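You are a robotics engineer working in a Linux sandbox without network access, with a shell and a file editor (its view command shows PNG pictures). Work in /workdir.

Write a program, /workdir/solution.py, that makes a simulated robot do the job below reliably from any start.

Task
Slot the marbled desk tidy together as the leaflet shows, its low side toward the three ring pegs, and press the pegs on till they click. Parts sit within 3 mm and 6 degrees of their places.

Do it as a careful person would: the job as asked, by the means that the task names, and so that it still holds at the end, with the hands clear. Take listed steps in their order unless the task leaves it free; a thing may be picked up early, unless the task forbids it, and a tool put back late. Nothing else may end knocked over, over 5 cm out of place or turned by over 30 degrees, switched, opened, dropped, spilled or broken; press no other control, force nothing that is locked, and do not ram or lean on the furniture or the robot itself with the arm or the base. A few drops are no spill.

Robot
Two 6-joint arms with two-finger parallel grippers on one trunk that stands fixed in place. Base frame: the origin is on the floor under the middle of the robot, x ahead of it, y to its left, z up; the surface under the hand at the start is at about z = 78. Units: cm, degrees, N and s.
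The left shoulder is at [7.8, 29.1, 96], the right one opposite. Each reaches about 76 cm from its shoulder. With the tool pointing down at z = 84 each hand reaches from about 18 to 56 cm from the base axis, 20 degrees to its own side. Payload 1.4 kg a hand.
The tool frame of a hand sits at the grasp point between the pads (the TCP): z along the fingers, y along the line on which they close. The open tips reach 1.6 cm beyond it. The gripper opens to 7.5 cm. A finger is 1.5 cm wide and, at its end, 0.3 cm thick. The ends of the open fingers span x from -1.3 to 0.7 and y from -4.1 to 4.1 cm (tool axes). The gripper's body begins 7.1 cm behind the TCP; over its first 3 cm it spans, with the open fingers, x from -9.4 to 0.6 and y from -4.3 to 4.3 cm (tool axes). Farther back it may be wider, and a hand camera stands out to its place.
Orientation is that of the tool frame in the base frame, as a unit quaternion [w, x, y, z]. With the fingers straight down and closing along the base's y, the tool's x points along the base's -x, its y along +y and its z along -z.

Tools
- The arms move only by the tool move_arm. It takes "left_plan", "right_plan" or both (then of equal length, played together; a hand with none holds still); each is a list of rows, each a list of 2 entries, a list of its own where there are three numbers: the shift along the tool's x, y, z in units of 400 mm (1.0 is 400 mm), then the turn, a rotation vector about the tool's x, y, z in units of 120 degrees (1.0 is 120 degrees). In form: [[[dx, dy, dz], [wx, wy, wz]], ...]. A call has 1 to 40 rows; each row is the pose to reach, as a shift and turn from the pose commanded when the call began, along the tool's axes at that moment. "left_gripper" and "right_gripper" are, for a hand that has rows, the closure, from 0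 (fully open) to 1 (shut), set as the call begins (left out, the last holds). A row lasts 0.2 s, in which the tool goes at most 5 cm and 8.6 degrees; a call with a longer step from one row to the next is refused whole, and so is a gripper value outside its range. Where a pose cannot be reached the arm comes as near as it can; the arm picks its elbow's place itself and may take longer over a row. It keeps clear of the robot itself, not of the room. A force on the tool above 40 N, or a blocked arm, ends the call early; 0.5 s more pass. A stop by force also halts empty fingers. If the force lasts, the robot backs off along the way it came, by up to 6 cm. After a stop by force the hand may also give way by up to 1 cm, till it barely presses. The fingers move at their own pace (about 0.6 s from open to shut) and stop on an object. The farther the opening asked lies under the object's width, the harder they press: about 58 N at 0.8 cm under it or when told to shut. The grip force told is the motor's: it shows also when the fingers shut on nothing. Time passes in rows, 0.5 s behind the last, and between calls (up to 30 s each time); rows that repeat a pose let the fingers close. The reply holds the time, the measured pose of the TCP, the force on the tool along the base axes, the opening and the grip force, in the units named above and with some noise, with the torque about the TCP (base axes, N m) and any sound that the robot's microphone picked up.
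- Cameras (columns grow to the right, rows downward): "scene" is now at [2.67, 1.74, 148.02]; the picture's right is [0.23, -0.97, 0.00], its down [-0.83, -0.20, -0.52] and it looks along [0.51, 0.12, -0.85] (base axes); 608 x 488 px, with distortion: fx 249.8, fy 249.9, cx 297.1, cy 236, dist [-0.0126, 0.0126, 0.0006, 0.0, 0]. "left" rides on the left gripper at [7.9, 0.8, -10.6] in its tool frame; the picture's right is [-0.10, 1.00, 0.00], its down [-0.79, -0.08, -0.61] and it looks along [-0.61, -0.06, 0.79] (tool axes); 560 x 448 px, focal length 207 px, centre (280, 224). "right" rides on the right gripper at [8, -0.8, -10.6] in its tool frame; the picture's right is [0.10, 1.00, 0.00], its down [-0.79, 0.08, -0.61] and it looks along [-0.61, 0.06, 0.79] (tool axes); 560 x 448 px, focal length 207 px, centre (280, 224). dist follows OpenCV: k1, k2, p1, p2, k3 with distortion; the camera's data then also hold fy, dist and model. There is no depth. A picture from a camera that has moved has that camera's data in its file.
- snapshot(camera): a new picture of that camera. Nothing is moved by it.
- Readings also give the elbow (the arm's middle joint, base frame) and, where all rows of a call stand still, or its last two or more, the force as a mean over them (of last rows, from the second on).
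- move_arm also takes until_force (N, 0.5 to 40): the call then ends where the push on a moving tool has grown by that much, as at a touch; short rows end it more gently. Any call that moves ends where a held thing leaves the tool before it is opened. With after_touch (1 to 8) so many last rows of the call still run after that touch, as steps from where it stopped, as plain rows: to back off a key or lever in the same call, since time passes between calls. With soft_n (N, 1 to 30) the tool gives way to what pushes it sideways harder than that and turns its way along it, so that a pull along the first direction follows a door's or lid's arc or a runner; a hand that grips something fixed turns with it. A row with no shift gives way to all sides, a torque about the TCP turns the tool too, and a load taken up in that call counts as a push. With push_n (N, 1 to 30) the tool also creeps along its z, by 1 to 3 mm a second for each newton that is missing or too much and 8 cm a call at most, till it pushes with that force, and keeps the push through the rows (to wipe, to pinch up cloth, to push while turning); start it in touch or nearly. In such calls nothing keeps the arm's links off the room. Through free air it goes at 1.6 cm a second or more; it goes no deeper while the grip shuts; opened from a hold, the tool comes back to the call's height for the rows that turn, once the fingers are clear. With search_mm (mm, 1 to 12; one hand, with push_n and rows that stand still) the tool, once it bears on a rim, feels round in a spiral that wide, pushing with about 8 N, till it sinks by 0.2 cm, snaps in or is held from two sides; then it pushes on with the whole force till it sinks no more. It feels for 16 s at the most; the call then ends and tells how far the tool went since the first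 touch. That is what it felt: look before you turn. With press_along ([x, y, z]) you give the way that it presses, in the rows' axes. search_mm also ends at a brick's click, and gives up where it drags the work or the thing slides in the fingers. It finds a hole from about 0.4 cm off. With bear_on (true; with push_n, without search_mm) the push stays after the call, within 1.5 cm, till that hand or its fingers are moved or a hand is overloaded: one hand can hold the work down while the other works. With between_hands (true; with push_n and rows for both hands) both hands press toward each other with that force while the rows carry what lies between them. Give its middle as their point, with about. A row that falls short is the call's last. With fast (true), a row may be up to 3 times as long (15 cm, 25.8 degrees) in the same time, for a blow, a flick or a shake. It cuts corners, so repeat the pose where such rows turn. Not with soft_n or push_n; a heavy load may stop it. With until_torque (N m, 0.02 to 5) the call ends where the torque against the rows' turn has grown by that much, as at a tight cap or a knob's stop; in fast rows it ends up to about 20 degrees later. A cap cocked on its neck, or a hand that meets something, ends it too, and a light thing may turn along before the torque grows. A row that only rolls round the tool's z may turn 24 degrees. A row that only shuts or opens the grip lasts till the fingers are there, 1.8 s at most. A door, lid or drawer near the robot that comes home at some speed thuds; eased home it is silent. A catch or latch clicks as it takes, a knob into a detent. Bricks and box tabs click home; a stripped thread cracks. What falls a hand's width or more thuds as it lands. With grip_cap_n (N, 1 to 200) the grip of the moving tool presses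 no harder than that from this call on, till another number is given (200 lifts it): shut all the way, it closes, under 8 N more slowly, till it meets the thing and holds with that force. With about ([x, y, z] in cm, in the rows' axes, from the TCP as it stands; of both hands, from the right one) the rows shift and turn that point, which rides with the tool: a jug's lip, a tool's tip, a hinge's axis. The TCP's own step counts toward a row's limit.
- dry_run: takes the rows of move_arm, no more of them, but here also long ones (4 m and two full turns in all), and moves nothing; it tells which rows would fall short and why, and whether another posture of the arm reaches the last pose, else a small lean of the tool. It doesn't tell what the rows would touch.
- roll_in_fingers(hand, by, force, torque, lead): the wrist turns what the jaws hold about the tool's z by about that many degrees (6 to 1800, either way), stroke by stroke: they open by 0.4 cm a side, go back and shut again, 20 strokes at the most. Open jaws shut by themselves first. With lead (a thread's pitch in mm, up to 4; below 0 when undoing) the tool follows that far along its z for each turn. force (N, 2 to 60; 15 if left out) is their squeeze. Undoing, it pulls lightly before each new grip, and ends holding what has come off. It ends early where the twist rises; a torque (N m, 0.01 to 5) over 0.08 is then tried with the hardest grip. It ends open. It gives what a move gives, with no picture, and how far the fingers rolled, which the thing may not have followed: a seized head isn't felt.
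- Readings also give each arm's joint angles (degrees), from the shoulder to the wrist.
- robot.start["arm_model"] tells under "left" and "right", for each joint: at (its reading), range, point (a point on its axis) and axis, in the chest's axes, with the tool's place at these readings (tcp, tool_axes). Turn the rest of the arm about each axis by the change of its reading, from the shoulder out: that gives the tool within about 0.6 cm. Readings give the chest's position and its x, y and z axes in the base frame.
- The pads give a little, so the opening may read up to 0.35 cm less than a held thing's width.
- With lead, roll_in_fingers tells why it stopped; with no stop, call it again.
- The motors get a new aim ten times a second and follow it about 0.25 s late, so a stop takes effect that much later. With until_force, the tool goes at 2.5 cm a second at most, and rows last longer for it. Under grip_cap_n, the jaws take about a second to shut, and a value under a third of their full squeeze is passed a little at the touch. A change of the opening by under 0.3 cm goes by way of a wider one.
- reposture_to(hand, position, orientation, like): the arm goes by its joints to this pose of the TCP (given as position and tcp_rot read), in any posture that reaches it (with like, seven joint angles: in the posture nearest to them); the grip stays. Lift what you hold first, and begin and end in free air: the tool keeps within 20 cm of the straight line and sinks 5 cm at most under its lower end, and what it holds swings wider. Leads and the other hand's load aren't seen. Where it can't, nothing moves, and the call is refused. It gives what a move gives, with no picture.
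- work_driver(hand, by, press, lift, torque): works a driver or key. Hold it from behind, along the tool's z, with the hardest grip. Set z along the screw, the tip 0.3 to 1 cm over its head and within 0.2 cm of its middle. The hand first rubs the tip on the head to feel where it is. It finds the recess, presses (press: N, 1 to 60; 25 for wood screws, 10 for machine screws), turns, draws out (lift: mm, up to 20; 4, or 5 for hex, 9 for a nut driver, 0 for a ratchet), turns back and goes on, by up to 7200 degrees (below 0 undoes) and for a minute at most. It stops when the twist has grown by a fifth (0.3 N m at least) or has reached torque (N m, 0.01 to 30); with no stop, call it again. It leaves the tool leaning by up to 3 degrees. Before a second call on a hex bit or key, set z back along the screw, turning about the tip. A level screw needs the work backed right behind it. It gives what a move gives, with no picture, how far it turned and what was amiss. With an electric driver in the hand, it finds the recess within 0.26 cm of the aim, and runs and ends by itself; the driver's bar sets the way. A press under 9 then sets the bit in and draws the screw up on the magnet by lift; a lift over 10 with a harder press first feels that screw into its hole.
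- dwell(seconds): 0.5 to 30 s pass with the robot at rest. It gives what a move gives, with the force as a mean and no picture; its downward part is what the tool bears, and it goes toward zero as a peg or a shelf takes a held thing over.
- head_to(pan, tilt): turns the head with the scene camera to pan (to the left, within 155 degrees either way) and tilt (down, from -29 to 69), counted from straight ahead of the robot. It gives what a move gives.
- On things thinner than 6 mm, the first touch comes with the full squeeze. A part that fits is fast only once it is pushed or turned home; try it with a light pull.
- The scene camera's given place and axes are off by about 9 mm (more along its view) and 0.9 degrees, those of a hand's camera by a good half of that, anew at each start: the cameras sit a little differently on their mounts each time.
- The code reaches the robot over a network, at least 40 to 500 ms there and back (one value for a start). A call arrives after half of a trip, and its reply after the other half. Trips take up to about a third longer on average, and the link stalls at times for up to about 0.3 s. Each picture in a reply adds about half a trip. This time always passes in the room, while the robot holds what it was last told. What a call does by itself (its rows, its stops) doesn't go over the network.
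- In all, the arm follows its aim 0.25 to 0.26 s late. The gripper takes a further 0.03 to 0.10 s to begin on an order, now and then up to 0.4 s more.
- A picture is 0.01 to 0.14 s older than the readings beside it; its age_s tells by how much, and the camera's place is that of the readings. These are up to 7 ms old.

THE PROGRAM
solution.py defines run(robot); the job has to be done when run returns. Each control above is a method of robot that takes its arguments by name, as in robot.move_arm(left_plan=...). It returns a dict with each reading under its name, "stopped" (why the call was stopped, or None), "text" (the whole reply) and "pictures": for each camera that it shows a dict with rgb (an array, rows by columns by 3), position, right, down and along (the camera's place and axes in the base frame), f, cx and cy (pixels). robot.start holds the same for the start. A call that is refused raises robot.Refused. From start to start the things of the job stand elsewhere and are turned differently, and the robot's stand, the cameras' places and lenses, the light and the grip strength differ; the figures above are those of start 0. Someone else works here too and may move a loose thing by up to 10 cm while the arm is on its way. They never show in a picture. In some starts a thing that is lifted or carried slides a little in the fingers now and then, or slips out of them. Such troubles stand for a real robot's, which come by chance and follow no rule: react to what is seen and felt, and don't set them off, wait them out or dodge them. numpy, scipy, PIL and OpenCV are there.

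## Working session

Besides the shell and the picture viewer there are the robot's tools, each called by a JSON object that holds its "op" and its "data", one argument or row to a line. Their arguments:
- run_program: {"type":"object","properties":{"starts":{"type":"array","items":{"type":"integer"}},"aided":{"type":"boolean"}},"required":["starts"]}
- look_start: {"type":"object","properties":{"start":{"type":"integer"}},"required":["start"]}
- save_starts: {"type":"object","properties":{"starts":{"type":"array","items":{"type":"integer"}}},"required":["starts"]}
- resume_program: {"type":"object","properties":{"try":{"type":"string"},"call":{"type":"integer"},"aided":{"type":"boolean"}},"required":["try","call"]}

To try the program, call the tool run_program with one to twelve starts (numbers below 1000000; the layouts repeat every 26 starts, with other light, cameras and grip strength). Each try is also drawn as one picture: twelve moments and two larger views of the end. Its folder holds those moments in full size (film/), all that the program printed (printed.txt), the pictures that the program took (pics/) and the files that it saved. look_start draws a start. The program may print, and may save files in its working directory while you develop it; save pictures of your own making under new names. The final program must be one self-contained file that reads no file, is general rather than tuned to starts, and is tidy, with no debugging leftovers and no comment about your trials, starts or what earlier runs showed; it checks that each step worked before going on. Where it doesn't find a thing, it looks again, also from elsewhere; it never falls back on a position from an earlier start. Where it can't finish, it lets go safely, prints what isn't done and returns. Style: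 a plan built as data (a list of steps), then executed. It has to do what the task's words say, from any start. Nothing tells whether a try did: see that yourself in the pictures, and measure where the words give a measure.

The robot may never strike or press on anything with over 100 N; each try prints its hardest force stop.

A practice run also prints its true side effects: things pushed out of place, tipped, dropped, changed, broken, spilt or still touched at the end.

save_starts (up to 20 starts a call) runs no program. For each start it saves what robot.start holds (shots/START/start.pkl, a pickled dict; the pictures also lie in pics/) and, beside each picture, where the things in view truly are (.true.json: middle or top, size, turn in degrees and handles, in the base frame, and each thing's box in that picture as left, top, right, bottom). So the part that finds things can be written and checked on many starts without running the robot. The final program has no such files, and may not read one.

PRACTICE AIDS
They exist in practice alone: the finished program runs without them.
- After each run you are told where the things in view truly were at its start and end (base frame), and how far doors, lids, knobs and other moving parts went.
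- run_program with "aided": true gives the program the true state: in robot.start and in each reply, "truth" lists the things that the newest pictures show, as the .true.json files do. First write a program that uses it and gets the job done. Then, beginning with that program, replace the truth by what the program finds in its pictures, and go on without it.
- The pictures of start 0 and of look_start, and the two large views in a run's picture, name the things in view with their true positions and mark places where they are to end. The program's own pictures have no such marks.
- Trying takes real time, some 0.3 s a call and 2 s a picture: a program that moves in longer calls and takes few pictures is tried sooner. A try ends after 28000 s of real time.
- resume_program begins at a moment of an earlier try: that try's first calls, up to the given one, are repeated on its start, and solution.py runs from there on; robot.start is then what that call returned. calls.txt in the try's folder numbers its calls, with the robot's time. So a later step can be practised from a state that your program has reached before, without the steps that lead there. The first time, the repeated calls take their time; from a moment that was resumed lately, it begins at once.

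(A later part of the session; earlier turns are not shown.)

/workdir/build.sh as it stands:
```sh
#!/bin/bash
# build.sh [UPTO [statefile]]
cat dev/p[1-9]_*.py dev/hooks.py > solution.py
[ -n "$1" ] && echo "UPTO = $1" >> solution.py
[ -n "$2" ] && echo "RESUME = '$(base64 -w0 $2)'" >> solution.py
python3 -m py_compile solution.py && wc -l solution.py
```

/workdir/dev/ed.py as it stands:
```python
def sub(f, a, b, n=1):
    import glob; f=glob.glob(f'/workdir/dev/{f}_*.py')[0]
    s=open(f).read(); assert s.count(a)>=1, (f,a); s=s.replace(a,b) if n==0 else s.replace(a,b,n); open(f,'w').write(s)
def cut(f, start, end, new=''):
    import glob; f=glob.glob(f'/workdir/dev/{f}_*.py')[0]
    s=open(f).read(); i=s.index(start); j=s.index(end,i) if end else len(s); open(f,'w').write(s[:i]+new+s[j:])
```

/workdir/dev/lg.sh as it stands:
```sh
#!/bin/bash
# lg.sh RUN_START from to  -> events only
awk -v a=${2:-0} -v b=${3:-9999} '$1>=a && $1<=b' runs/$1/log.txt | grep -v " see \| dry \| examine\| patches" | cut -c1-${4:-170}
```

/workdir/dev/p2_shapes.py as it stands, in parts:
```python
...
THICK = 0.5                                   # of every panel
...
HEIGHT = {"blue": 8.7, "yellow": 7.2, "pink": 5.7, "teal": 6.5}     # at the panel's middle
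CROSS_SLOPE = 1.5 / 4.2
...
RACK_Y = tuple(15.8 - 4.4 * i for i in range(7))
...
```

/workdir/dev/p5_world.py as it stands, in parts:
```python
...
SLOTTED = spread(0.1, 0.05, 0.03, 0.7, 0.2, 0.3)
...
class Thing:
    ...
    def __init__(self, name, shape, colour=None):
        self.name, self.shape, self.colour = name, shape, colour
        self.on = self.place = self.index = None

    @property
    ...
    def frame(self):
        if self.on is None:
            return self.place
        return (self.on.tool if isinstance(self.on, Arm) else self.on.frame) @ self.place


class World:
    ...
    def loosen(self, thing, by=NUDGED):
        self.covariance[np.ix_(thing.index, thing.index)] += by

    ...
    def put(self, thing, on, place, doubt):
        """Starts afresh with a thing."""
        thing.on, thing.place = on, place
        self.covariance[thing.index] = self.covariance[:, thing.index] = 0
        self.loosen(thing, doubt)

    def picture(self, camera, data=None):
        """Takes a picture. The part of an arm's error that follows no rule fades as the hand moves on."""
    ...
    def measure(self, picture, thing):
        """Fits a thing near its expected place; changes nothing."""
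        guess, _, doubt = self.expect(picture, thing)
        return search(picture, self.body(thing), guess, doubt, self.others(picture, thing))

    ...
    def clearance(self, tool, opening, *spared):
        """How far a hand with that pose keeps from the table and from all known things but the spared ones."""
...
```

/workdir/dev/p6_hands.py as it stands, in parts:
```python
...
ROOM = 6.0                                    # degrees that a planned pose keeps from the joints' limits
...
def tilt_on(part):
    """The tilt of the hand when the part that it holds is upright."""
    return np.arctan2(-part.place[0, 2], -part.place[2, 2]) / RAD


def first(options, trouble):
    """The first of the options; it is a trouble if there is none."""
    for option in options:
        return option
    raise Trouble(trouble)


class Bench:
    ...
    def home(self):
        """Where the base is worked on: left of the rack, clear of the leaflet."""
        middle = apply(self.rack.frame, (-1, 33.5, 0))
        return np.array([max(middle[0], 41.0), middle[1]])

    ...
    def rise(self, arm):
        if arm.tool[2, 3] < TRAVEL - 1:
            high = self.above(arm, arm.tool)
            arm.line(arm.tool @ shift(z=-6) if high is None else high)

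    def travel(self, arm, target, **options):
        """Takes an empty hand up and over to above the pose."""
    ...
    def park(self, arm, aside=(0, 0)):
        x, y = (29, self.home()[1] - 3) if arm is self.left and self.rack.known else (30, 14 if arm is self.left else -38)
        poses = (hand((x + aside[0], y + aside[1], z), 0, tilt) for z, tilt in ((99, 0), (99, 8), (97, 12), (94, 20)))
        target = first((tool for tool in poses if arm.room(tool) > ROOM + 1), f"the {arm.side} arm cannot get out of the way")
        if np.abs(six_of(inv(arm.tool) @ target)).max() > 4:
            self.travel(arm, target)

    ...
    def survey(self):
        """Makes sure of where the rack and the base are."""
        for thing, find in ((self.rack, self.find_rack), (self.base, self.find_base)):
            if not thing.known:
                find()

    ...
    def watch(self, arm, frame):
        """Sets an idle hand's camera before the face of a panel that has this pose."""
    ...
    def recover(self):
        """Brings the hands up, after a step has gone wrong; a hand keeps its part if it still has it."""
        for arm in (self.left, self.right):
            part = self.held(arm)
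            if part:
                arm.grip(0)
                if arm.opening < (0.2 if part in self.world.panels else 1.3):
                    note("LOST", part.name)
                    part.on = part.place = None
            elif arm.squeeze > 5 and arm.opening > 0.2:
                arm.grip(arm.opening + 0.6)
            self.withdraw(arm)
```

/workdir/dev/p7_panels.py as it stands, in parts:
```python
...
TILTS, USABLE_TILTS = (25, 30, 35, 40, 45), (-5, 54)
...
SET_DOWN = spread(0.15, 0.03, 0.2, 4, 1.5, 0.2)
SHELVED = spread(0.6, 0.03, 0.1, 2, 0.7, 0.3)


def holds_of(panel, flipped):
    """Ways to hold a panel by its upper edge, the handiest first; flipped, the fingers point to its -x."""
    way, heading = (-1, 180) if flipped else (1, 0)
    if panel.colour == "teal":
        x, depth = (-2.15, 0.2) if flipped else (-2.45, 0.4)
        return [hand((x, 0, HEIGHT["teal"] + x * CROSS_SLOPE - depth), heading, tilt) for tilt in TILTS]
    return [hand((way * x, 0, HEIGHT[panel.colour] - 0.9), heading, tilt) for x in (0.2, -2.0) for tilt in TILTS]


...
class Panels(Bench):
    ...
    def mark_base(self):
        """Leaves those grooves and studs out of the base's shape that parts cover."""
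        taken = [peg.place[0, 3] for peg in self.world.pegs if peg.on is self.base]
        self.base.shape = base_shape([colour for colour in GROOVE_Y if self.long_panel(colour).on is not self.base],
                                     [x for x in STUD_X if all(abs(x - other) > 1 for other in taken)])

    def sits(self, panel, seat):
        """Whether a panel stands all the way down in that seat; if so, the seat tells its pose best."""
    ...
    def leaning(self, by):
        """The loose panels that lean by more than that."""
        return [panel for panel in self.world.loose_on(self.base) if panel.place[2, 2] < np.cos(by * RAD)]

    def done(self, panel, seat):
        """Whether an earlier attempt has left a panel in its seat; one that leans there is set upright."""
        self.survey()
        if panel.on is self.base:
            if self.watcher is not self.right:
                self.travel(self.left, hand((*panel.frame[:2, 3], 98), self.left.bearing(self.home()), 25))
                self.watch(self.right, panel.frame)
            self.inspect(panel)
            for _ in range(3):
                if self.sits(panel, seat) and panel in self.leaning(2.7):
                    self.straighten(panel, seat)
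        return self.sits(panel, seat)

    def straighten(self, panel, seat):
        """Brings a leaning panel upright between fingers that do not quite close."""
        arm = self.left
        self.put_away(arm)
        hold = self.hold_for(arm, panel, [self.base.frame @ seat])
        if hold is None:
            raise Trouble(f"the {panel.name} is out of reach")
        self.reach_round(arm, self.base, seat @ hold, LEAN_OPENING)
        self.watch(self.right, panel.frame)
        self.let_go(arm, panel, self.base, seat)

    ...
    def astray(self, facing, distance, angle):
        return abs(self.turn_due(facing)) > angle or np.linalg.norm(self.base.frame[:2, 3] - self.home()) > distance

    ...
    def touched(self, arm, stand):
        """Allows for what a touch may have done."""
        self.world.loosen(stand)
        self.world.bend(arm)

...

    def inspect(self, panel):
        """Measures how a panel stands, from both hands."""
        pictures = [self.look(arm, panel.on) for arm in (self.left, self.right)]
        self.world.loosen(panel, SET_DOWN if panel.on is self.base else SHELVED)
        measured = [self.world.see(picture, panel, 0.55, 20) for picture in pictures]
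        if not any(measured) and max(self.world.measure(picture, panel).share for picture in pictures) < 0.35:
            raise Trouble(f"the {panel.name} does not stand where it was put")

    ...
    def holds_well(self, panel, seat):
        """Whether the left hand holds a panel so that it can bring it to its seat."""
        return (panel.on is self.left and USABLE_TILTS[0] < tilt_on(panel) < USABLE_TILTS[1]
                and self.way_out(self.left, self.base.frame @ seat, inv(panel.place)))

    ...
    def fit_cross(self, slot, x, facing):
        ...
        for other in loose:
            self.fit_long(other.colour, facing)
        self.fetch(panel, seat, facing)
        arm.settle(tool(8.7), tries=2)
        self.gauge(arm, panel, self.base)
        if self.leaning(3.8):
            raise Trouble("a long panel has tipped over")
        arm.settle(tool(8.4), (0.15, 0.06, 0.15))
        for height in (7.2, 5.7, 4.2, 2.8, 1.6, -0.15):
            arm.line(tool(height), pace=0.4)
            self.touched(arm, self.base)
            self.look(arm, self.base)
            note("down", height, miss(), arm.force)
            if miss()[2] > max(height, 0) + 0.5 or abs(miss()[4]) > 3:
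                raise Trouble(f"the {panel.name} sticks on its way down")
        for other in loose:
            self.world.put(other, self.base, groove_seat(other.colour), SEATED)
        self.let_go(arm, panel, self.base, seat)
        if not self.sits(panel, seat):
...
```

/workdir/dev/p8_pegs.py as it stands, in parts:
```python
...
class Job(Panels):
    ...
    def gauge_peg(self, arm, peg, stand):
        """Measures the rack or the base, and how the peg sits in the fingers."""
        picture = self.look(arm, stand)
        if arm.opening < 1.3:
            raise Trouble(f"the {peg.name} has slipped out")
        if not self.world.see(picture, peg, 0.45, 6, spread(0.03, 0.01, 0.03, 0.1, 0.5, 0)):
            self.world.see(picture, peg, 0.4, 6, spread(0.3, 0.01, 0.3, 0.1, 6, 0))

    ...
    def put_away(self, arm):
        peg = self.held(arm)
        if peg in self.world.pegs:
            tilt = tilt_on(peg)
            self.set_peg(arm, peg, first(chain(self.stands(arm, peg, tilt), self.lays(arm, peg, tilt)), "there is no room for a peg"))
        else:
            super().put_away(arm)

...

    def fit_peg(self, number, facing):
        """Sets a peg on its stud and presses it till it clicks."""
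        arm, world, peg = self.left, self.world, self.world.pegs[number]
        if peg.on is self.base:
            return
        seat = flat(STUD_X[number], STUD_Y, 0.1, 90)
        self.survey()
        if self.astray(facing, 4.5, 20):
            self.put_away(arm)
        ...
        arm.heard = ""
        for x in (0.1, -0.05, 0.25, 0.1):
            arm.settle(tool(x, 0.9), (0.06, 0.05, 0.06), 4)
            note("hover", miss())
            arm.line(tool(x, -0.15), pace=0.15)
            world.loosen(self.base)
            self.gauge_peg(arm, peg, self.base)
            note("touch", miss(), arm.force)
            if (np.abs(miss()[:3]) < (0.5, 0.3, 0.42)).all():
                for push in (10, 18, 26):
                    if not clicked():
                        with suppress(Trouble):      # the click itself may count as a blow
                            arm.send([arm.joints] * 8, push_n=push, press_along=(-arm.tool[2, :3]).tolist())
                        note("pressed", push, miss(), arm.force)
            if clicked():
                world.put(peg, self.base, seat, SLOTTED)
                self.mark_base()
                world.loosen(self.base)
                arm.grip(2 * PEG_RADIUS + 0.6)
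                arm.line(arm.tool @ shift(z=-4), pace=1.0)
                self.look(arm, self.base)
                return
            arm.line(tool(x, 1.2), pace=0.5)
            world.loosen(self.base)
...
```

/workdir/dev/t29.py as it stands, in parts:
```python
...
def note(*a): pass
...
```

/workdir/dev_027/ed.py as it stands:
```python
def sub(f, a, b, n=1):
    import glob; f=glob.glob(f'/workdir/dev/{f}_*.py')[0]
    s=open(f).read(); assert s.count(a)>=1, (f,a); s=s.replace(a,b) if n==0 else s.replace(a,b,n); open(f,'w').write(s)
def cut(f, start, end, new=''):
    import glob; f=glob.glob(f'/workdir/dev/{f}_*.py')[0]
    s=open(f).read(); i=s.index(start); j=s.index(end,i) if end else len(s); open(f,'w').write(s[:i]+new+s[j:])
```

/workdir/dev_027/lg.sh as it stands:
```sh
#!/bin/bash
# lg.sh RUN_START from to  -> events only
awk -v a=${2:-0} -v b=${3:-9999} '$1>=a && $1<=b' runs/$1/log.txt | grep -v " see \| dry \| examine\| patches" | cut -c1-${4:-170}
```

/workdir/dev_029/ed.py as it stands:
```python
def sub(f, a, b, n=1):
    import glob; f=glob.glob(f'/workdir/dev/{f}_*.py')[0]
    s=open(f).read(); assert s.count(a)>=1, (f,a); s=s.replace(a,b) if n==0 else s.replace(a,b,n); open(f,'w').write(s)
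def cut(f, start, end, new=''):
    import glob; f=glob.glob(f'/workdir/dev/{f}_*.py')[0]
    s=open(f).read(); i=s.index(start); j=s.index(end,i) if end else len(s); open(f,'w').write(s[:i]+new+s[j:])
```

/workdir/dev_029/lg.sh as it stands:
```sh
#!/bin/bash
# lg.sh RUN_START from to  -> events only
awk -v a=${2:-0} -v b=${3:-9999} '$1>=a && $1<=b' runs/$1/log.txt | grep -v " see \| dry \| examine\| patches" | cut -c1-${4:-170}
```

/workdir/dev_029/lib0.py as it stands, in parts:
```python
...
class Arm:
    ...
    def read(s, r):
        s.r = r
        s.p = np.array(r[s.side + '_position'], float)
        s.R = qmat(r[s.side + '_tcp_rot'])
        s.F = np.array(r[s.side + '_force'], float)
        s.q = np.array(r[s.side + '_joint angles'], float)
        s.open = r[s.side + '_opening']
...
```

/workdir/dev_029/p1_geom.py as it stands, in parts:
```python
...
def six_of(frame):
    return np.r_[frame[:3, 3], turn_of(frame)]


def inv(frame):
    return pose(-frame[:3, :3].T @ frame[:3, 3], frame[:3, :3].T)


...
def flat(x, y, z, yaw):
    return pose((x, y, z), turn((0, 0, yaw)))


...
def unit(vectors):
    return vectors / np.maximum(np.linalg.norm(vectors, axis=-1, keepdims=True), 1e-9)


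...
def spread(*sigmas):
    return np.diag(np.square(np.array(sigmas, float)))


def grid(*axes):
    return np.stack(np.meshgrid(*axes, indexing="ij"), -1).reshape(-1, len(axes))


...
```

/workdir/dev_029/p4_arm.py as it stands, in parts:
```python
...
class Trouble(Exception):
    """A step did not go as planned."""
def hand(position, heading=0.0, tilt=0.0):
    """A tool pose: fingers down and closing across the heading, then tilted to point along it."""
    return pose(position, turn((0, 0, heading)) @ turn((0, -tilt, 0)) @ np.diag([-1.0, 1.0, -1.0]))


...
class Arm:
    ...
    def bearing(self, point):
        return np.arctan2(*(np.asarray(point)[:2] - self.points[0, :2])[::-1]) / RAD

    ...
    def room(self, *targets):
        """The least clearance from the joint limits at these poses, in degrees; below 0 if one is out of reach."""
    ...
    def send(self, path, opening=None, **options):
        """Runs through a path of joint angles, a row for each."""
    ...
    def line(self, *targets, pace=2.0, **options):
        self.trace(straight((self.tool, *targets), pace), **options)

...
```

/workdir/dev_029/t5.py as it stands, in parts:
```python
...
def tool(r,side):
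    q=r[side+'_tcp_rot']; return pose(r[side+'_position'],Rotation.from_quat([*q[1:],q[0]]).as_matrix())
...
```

```bash
cd /workdir; rm -rf dev_031; cp -r dev dev_031; cat > /tmp/e1.py <<'E'
exec(open('dev/ed.py').read())
sub('p7','''        x, depth = (-2.15, 0.2) if flipped else (-2.45, 0.4)
        return [hand((x, 0, HEIGHT["teal"] + x * CROSS_SLOPE - depth), heading, tilt) for tilt in TILTS]
''','''        x = 2.05 if flipped else -2.35
        return [hand((x, 0, HEIGHT["teal"] + x * CROSS_SLOPE - 1.2), heading, tilt) for tilt in TILTS]
''')
sub('p7','''SHELVED = spread(0.6, 0.03, 0.1, 2, 0.7, 0.3)
''','''SHELVED = spread(0.6, 0.03, 0.1, 2, 0.7, 0.3)
FALLEN = spread(1.5, 0.03, 0.2, 2, 2, 0.3)
''')
cut('p7','    def done(self, panel, seat):','    def straighten(','''    def survey_panel(self, panel, doubt):
        """Brings both cameras to a panel that stands on the rack or the base, and measures it."""
        if self.watcher is not self.right or panel.on is self.rack:
            self.rise(self.left)
            over, middle = panel.frame[:2, 3], self.home() if panel.on is self.base else panel.frame[:2, 3]
            inward = unit(self.left.points[0, :2] - over)
            views = (hand((*(over + by * inward), 98), self.left.bearing(middle), 25) for by in range(0, 40, 4))
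            self.travel(self.left, first((view for view in views if self.left.room(view) > ROOM), "the left camera cannot get a view"))
            self.watch(self.right, panel.frame)
        self.inspect(panel, doubt)

    def find_panel(self, panel, seat):
        """A panel that has slipped out may have fallen into its seat, or into the rack's slot below it."""
        places = [(self.base, seat)] + [(self.rack, flat(0, y, 0, yaw)) for y, yaw in grid(RACK_Y, (0, 180))]
        stand, place = min(places, key=lambda way: np.linalg.norm(six_of(inv(way[0].frame @ way[1]) @ panel.lost_at)))
        self.world.put(panel, stand, place, SLOTTED)
        try:
            self.survey_panel(panel, FALLEN)
            if min(self.world.measure(self.world.picture(side), panel).share for side in self.world.arms) < 0.5:
                raise Trouble(f"the {panel.name} is lost")
        except Trouble:
            panel.on = panel.place = None
            raise

    def done(self, panel, seat):
        """Whether an earlier attempt has left a panel in its seat; one that leans there is set upright."""
        self.survey()
        self.put_away(self.right)
        if not panel.known:
            self.find_panel(panel, seat)
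        if panel.on is self.base:
            self.survey_panel(panel, SET_DOWN)
            for _ in range(3):
                if self.sits(panel, seat) and panel in self.leaning(2.7):
                    self.straighten(panel, seat)
        return self.sits(panel, seat)

''')
sub('p7','''        self.inspect(panel)
        note("INSPECT"''','''        self.inspect(panel, SET_DOWN if stand is self.base else SHELVED)
        note("INSPECT"''')
sub('p7','''    def inspect(self, panel):''','''    def inspect(self, panel, doubt):''')
sub('p7','''        self.world.loosen(panel, SET_DOWN if panel.on is self.base else SHELVED)
''','''        self.world.loosen(panel, doubt)
''')
sub('p7','''        arm = self.left
        self.put_away(self.right)
        if self.astray(facing, 4.5, 20) or not self.holds_well(panel, seat):
            self.put_away(arm)
        if not panel.known:
            raise Trouble(f"the {panel.name} is lost")
''','''        arm = self.left
        if self.astray(facing, 4.5, 20) or not self.holds_well(panel, seat):
            self.put_away(arm)
''')
sub('p7','''        for height in (7.2, 5.7, 4.2, 2.8, 1.6, -0.15):
            arm.line(tool(height), pace=0.4)
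''','''        lowest = first((z for z in np.arange(0, 2.7, 0.2) if self.world.clearance(tool(z), THICK) > 0.05),
                       f"the {panel.name} is held too far down") - 0.15
        note("lowest", lowest, tilt_on(panel))
        for height in [z for z in (7.2, 5.7, 4.2, 2.8, 1.6) if z > lowest + 0.5] + [lowest]:
            arm.line(tool(height), pace=0.4)
''')
sub('p6','''                    part.on = part.place = None
''','''                    part.lost_at, part.on, part.place = part.frame, None, None
''')
sub('p5','''        self.on = self.place = self.index = None
''','''        self.on = self.place = self.index = self.lost_at = None
''')
# pegs
sub('p8','''            if (np.abs(miss()[:3]) < (0.5, 0.3, 0.42)).all():
                for push in (10, 18, 26):
                    if not clicked():
                        with suppress(Trouble):      # the click itself may count as a blow
                            arm.send([arm.joints] * 8, push_n=push, press_along=(-arm.tool[2, :3]).tolist())
                        note("pressed", push, miss(), arm.force)
            if clicked():
''','''            if clicked() or (np.abs(miss()[:3]) < (0.5, 0.3, 0.42)).all() and self.press_home(peg, seat, clicked):
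''')
sub('p8','''    def fit_peg(self, number, facing):''','''    def press_home(self, peg, seat, clicked):
        """Presses a peg that has found its stud. A click between two calls is not heard; then its height tells."""
        arm = self.left
        for push in (10, 18, 26):
            with suppress(Trouble):      # the click itself may count as a blow
                arm.send([arm.joints] * 8, push_n=push, press_along=(-arm.tool[2, :3]).tolist())
            note("pressed", push, arm.force)
            if clicked():
                return True
        self.touched(arm, self.base)
        self.gauge_peg(arm, peg, self.base)
        miss = (inv(self.base.frame @ seat) @ peg.frame)[:3, 3]
        note("silent", miss)
        return np.linalg.norm(miss[:2]) < 0.6 and miss[2] < 0.25

    def fit_peg(self, number, facing):''')
E
python3 /tmp/e1.py; (python3 dev/t29.py 0 1 2 3 4 5 6 7 8 9 10 11 12 > /tmp/a.txt &  python3 dev/t29.py 13 14 15 16 17 18 19 20 21 22 23 24 25 > /tmp/b.txt; wait); cat /tmp/a.txt /tmp/b.txt | awk -F'|' '{split($1,a," "); print a[1], "|" $4 "|" $5 "|" $6 "|" $7}'
```

```text
0 | t25 r14 92/3 92/0 | t25 r36 92/0 92/0 | t25 r29 92/0 92/0 | t35 r12 92/9 92/0 1s
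1 | t25 r14 92/3 92/0 | t25 r37 92/0 92/0 | t25 r29 92/0 92/0 | t35 r12 92/9 92/0 1s
2 | Ft25 r13 92/6 92/0 | t25 r11 92/0 92/0 | t35 r22 92/6 92/0 | Ft25 r11 92/0 92/0 2s
3 | t25 r10 92/9 92/0 | t25 r34 92/0 92/0 | t25 r26 92/0 92/0 | Ft25 r34 92/0 92/0 1s
4 | t25 r15 92/0 92/0 | t25 r35 92/0 92/0 | t25 r30 92/0 92/0 | t35 r11 91/3 92/0 1s
5 | Ft25 r14 92/3 92/0 | t25 r23 92/0 92/0 | t25 r13 92/6 92/0 | Ft25 r23 92/0 92/0 1s
6 | Ft35 r18 92/6 92/0 | t25 r12 92/3 92/0 | t45 r9 92/3 92/0 | Ft25 r12 92/3 92/0 3s
7 | Ft25 r14 92/3 92/0 | t25 r23 92/0 92/0 | t25 r13 92/6 92/0 | Ft25 r23 92/0 92/0 2s
8 | Ft30 r9 92/6 92/0 | t25 r14 92/0 92/0 | t40 r12 92/9 92/0 | Ft25 r14 92/0 92/0 3s
9 | t40 r15 92/6 92/0 | t25 r29 92/0 92/0 | t25 r19 92/3 92/0 | Ft25 r29 92/0 92/0 2s
10 | t25 r20 92/0 92/0 | t25 r37 92/0 92/0 | t25 r34 92/0 92/0 | t25 r12 92/6 92/0 1s
11 | t25 r20 92/0 92/0 | t25 r37 92/0 92/0 | t25 r34 92/0 92/0 | t25 r13 92/6 92/0 1s
12 | t40 r18 92/6 92/0 | t25 r29 92/0 92/0 | t25 r9 92/0 92/0 | Ft25 r29 92/0 92/0 2s
13 | t35 r11 91/6 92/0 | t25 r31 92/0 92/0 | t25 r19 92/0 92/0 | Ft25 r31 92/0 92/0 1s
14 | t40 r10 92/9 92/0 | t25 r29 92/0 92/0 | t25 r14 92/0 92/0 | Ft25 r29 92/0 92/0 1s
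15 | Ft35 r18 92/6 92/0 | t25 r14 92/3 92/0 | t40 r15 92/9 92/0 | Ft25 r14 92/3 92/0 2s
16 | t25 r11 92/6 92/0 | t25 r34 92/0 92/0 | t25 r25 92/0 92/0 | t45 r9 92/6 92/0 1s
17 | Ft40 r16 92/9 92/0 | t30 r19 92/6 92/0 | Ft30 r19 92/6 92/0 | Ft30 r19 92/6 92/0 3s
18 | t25 r19 92/0 92/0 | t25 r38 92/0 92/0 | t25 r33 92/0 92/0 | t25 r11 92/9 92/0 1s
19 | t25 r22 92/0 92/0 | t25 r37 92/0 92/0 | t25 r35 92/0 92/0 | t25 r13 92/3 92/0 1s
20 | t35 r12 92/6 92/0 | t25 r31 92/0 92/0 | t25 r19 92/0 92/0 | Ft25 r31 92/0 92/0 1s
21 | t25 r14 92/3 92/0 | t25 r36 92/0 92/0 | t25 r29 92/0 92/0 | t35 r11 92/9 92/0 1s
22 | t25 r16 92/0 92/0 | t25 r37 92/0 92/0 | t25 r31 92/0 92/0 | t30 r9 92/9 92/0 1s
23 | t25 r14 92/6 92/0 | t25 r34 92/0 92/0 | t25 r26 92/0 92/0 | t45 r19 92/6 92/0 1s
24 | t40 r16 92/6 92/0 | t25 r29 92/0 92/0 | t25 r12 92/0 92/0 | Ft25 r29 92/0 92/0 1s
25 | t30 r13 92/6 92/0 | t25 r32 92/0 92/0 | t25 r21 92/0 92/0 | Ft25 r30 92/0 92/0 1s
```

```bash
cd /workdir; ./build.sh 5 runs/031_start143/state04_158.pkl; cat >> solution.py <<'E'

_new_holds = holds_of
def holds_of(panel, flipped):
    if panel.colour == "teal" and flipped and not getattr(panel, "lost_at", None) is not None:
        return [hand((-2.15, 0, HEIGHT["teal"] - 2.15 * CROSS_SLOPE - 0.2), 180, tilt) for tilt in TILTS]
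    return _new_holds(panel, flipped)
E
python3 -c "import ast;ast.parse(open('solution.py').read())"
```

```text
2096 solution.py
```

{"op": "resume_program", "data": {
  "try": "031_start143",
  "call": 158
}}

```text
start 143: the program ran to its end; ended at 391 s after 93 calls; force stops 0; side effects: none; picture: runs/033_start143/film.png
truly, at the start (base frame, cm): tidy base middle [42.2, 31.3, 79.1], turned 73.0 degrees; long panel middle [40.7, -8.8, 81.7], turned 2.0 degrees; long panel middle [41.0, -17.5, 82.5], turned 2.0 degrees; long panel middle [40.4, 0.0, 83.2], turned 2.0 degrees; cross panel middle [40.2, 4.4, 83.1], turned 2.0 degrees; cross panel middle [40.5, -4.4, 83.1], turned 2.0 degrees; cross panel middle [40.9, -13.1, 83.1], turned -178.0 degrees; cross panel middle [41.2, -21.9, 83.1], turned 2.0 degrees; ring peg middle [36.3, -24.8, 80.0], turned -10.0 degrees; ring peg middle [50.6, -20.9, 80.0], turned 59.0 degrees; ring peg middle [45.3, 11.4, 79.1], turned -174.0 degrees; panel board middle [40.8, -11.3, 79.4], turned -88.0 degrees; dial middle [57.5, -61.0, 82.8], turned to 0.0 degrees (shut 0.0, open 355.0); kitchen timer middle [57.5, -61.0, 79.7], turned -90.0 degrees; heart charm middle [65.1, 6.1, 78.5], turned -90.0 degrees; rose charm middle [66.5, 11.5, 78.5], turned -90.0 degrees
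truly, at the end (base frame, cm): tidy base middle [41.3, 22.3, 79.1], turned 122.0 degrees; long panel middle [43.9, 23.8, 81.7], turned -58.0 degrees; long panel middle [40.3, 21.6, 82.5], turned -58.0 degrees; long panel middle [36.8, 19.4, 83.2], turned -58.0 degrees; cross panel middle [40.2, 4.5, 83.1], turned 2.0 degrees; cross panel middle [40.5, -4.3, 83.1], turned 2.0 degrees; cross panel middle [39.2, 23.5, 83.8], turned -148.0 degrees; cross panel middle [41.2, -21.9, 83.1], turned 2.0 degrees; ring peg middle [36.3, -24.8, 80.0], turned -10.0 degrees; ring peg middle [50.6, -20.9, 80.0], turned 59.0 degrees; ring peg middle [45.3, 11.4, 79.1], turned -174.0 degrees; panel board middle [40.8, -11.3, 79.4], turned -88.0 degrees; bottle top middle [60.2, 39.9, 79.1], turned -67.0 degrees; heart charm middle [65.1, 6.1, 78.5], turned -90.0 degrees; rose charm middle [66.5, 11.5, 78.5], turned -90.0 degrees; bottle top middle [60.2, 43.7, 79.1], turned -90.0 degrees
truly, parts that move: dial turns from 0 (shut) to 355 (open) degrees: 0 at the start, 0 to 0 on the way, 0 at the end
  the left arm was stopped (stopped in row 7 (left hand): the held thing left the tool; the commanded pose is now the measured one)
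  the base is not where it was
done 251
```

```bash
cd /workdir; dev/lg.sh 033_start143 158 400 150
```

```text
158    0 ===== 4 fit_cross [4, 2.2, -135]
178  269 INSPECT blue panel [-0.02 -0.    0.   -0.16  0.15 -0.13]
190  291 gripped 0.39 55.7 [-3.9  5.1  0.8]
193  295    REPLY stopped in row 7 (left hand): the held thing left the tool; the commanded pose is now the measured one ['stopped in row 7 (left hand
193  295 TROUBLE the left arm was stopped (stopped in row 7 (left hand): the held thing left the tool; the commanded pose is now the measured one)
194  296 LOST teal panel
202  304 TROUBLE the base is not where it was
203  304 choose left base [('0.14', 18), ('0.25', 29), ('0.08', 16), ('0.20', 24), ('0.27', 39), ('0.20', 26)] [57.5  10.16 79.5 ] 9.999999999999998
206  319 choose left base [('0.83', 176), ('0.52', 136), ('0.84', 177), ('0.35', 110), ('0.27', 49), ('0.83', 176)] [43.25 21.45 79.5 ] 125.0000000000
222  349 gripped 0.39 56.2 [-2.6  4.6 -0.1]
233  369 lowest 0.25 34.88197010425649
235  371 down 7.2 [-0.    0.04  7.21 -0.07  0.02  0.03] [-1.7 -0.1  0.6]
237  374 down 5.7 [-0.01 -0.02  5.68 -0.05  0.05  0.02] [-0.9 -0.1 -0.3]
239  376 down 4.2 [-0.04 -0.03  4.23 -0.09  0.1   0.08] [-0.7 -0.4  1.8]
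241  379 down 2.8 [-0.01  0.    2.74  0.3   0.23  0.  ] [ 1.  -1.8  1.3]
243  382 down 1.6 [-0.01  0.    1.68 -0.    0.17 -0.06] [-1.3 -0.5  1.3]
245  384 down 0.25 [-0.03  0.    0.2  -0.02  0.35 -0.09] [-0.8  0.1  1.2]
251  390 INSPECT teal panel [-0.02 -0.01  0.04 -0.07  0.14  0.12]
251  390 real time 829.7586400508881 cpu 39.930667328
```

```bash
cd /workdir; cat > /tmp/e2.py <<'E'
exec(open('dev/ed.py').read())
cut('p7','    def survey_panel(','    def done(','''    def survey_panel(self, panel, doubt):
        """Brings both cameras to a panel that stands on the rack or the base, and measures it."""
        if self.watcher is not self.right or panel.on is self.rack:
            arm, point = self.left, panel.frame[:2, 3]
            inward = unit(arm.points[0, :2] - point)
            views = (hand((*(point + by * inward), 98), arm.bearing(point), 25) for by in range(0, 40, 4))
            self.travel(arm, first((view for view in views if arm.room(view) > ROOM), "the left camera cannot get a view"))
            self.watch(self.right, panel.frame)
        self.inspect(panel, doubt)

    def find_panel(self, panel, seat):
        """A panel that has slipped out may have fallen into its seat, or into the rack's slot below it."""
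        places = [(self.base, seat)] + [(self.rack, flat(0, y, 0, yaw)) for y, yaw in grid(RACK_Y, (0, 180))]
        stand, place = min(places, key=lambda way: np.linalg.norm(six_of(inv(way[0].frame @ way[1]) @ panel.lost_at)))
        self.world.put(panel, stand, place, SLOTTED)
        with suppress(Trouble):
            self.survey_panel(panel, FALLEN)
            if min(self.world.measure(self.world.picture(side), panel).share for side in self.world.arms) > 0.5:
                self.mark_base()
                return self.park(self.right)
        panel.on = panel.place = None
        raise Trouble(f"the {panel.name} is lost")

''')
E
python3 /tmp/e2.py; awk '$1>=194 && $1<=202' runs/033_start143/log.txt | cut -c1-140; ./build.sh
```

```text
194  296 LOST teal panel
197  304 see left rack 0.77 200 [ 0.09  0.02 -0.04 -0.32 -0.01 -0.06]
198  304 see right rack 0.52 141 [ 0.07  0.01 -0.5  -0.48  0.06  0.  ]
198  304 see left teal panel 0.92 56 [ 1.51  0.08  0.01  0.41 -0.36 -0.23]
198  304 see right teal panel 0.58 33 [ 0.07  0.04  0.03 -0.11  0.23  0.08]
201  304 see left base 0.00 0 [ 0.  0.  0. -0. -0. -0.] [0. 0. 0.] leans [-0.15  0.28  0.37]
201  304 see left base 0.00 0 [ 0.  0.  0. -0. -0. -0.] [0. 0. 0.] leans [-0.15  0.28  0.37]
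202  304 see left base 0.00 0 [ 0.  0.  0. -0. -0. -0.] [0. 0. 0.] leans [-0.15  0.28  0.37]
202  304 see left base 0.00 0 [ 0.  0.  0. -0. -0. -0.] [0. 0. 0.] leans [-0.15  0.28  0.37]
202  304 TROUBLE the base is not where it was
2093 solution.py
```

```bash
cd /workdir; python3 - <<'E'
exec(open('dev/ed.py').read())
sub('p7','if min(self.world.measure(self.world.picture(side), panel).share for side in self.world.arms) > 0.5:','if max(self.world.measure(self.world.picture(side), panel).share for side in self.world.arms) > 0.65:')
E
./build.sh
```

```text
2093 solution.py
```

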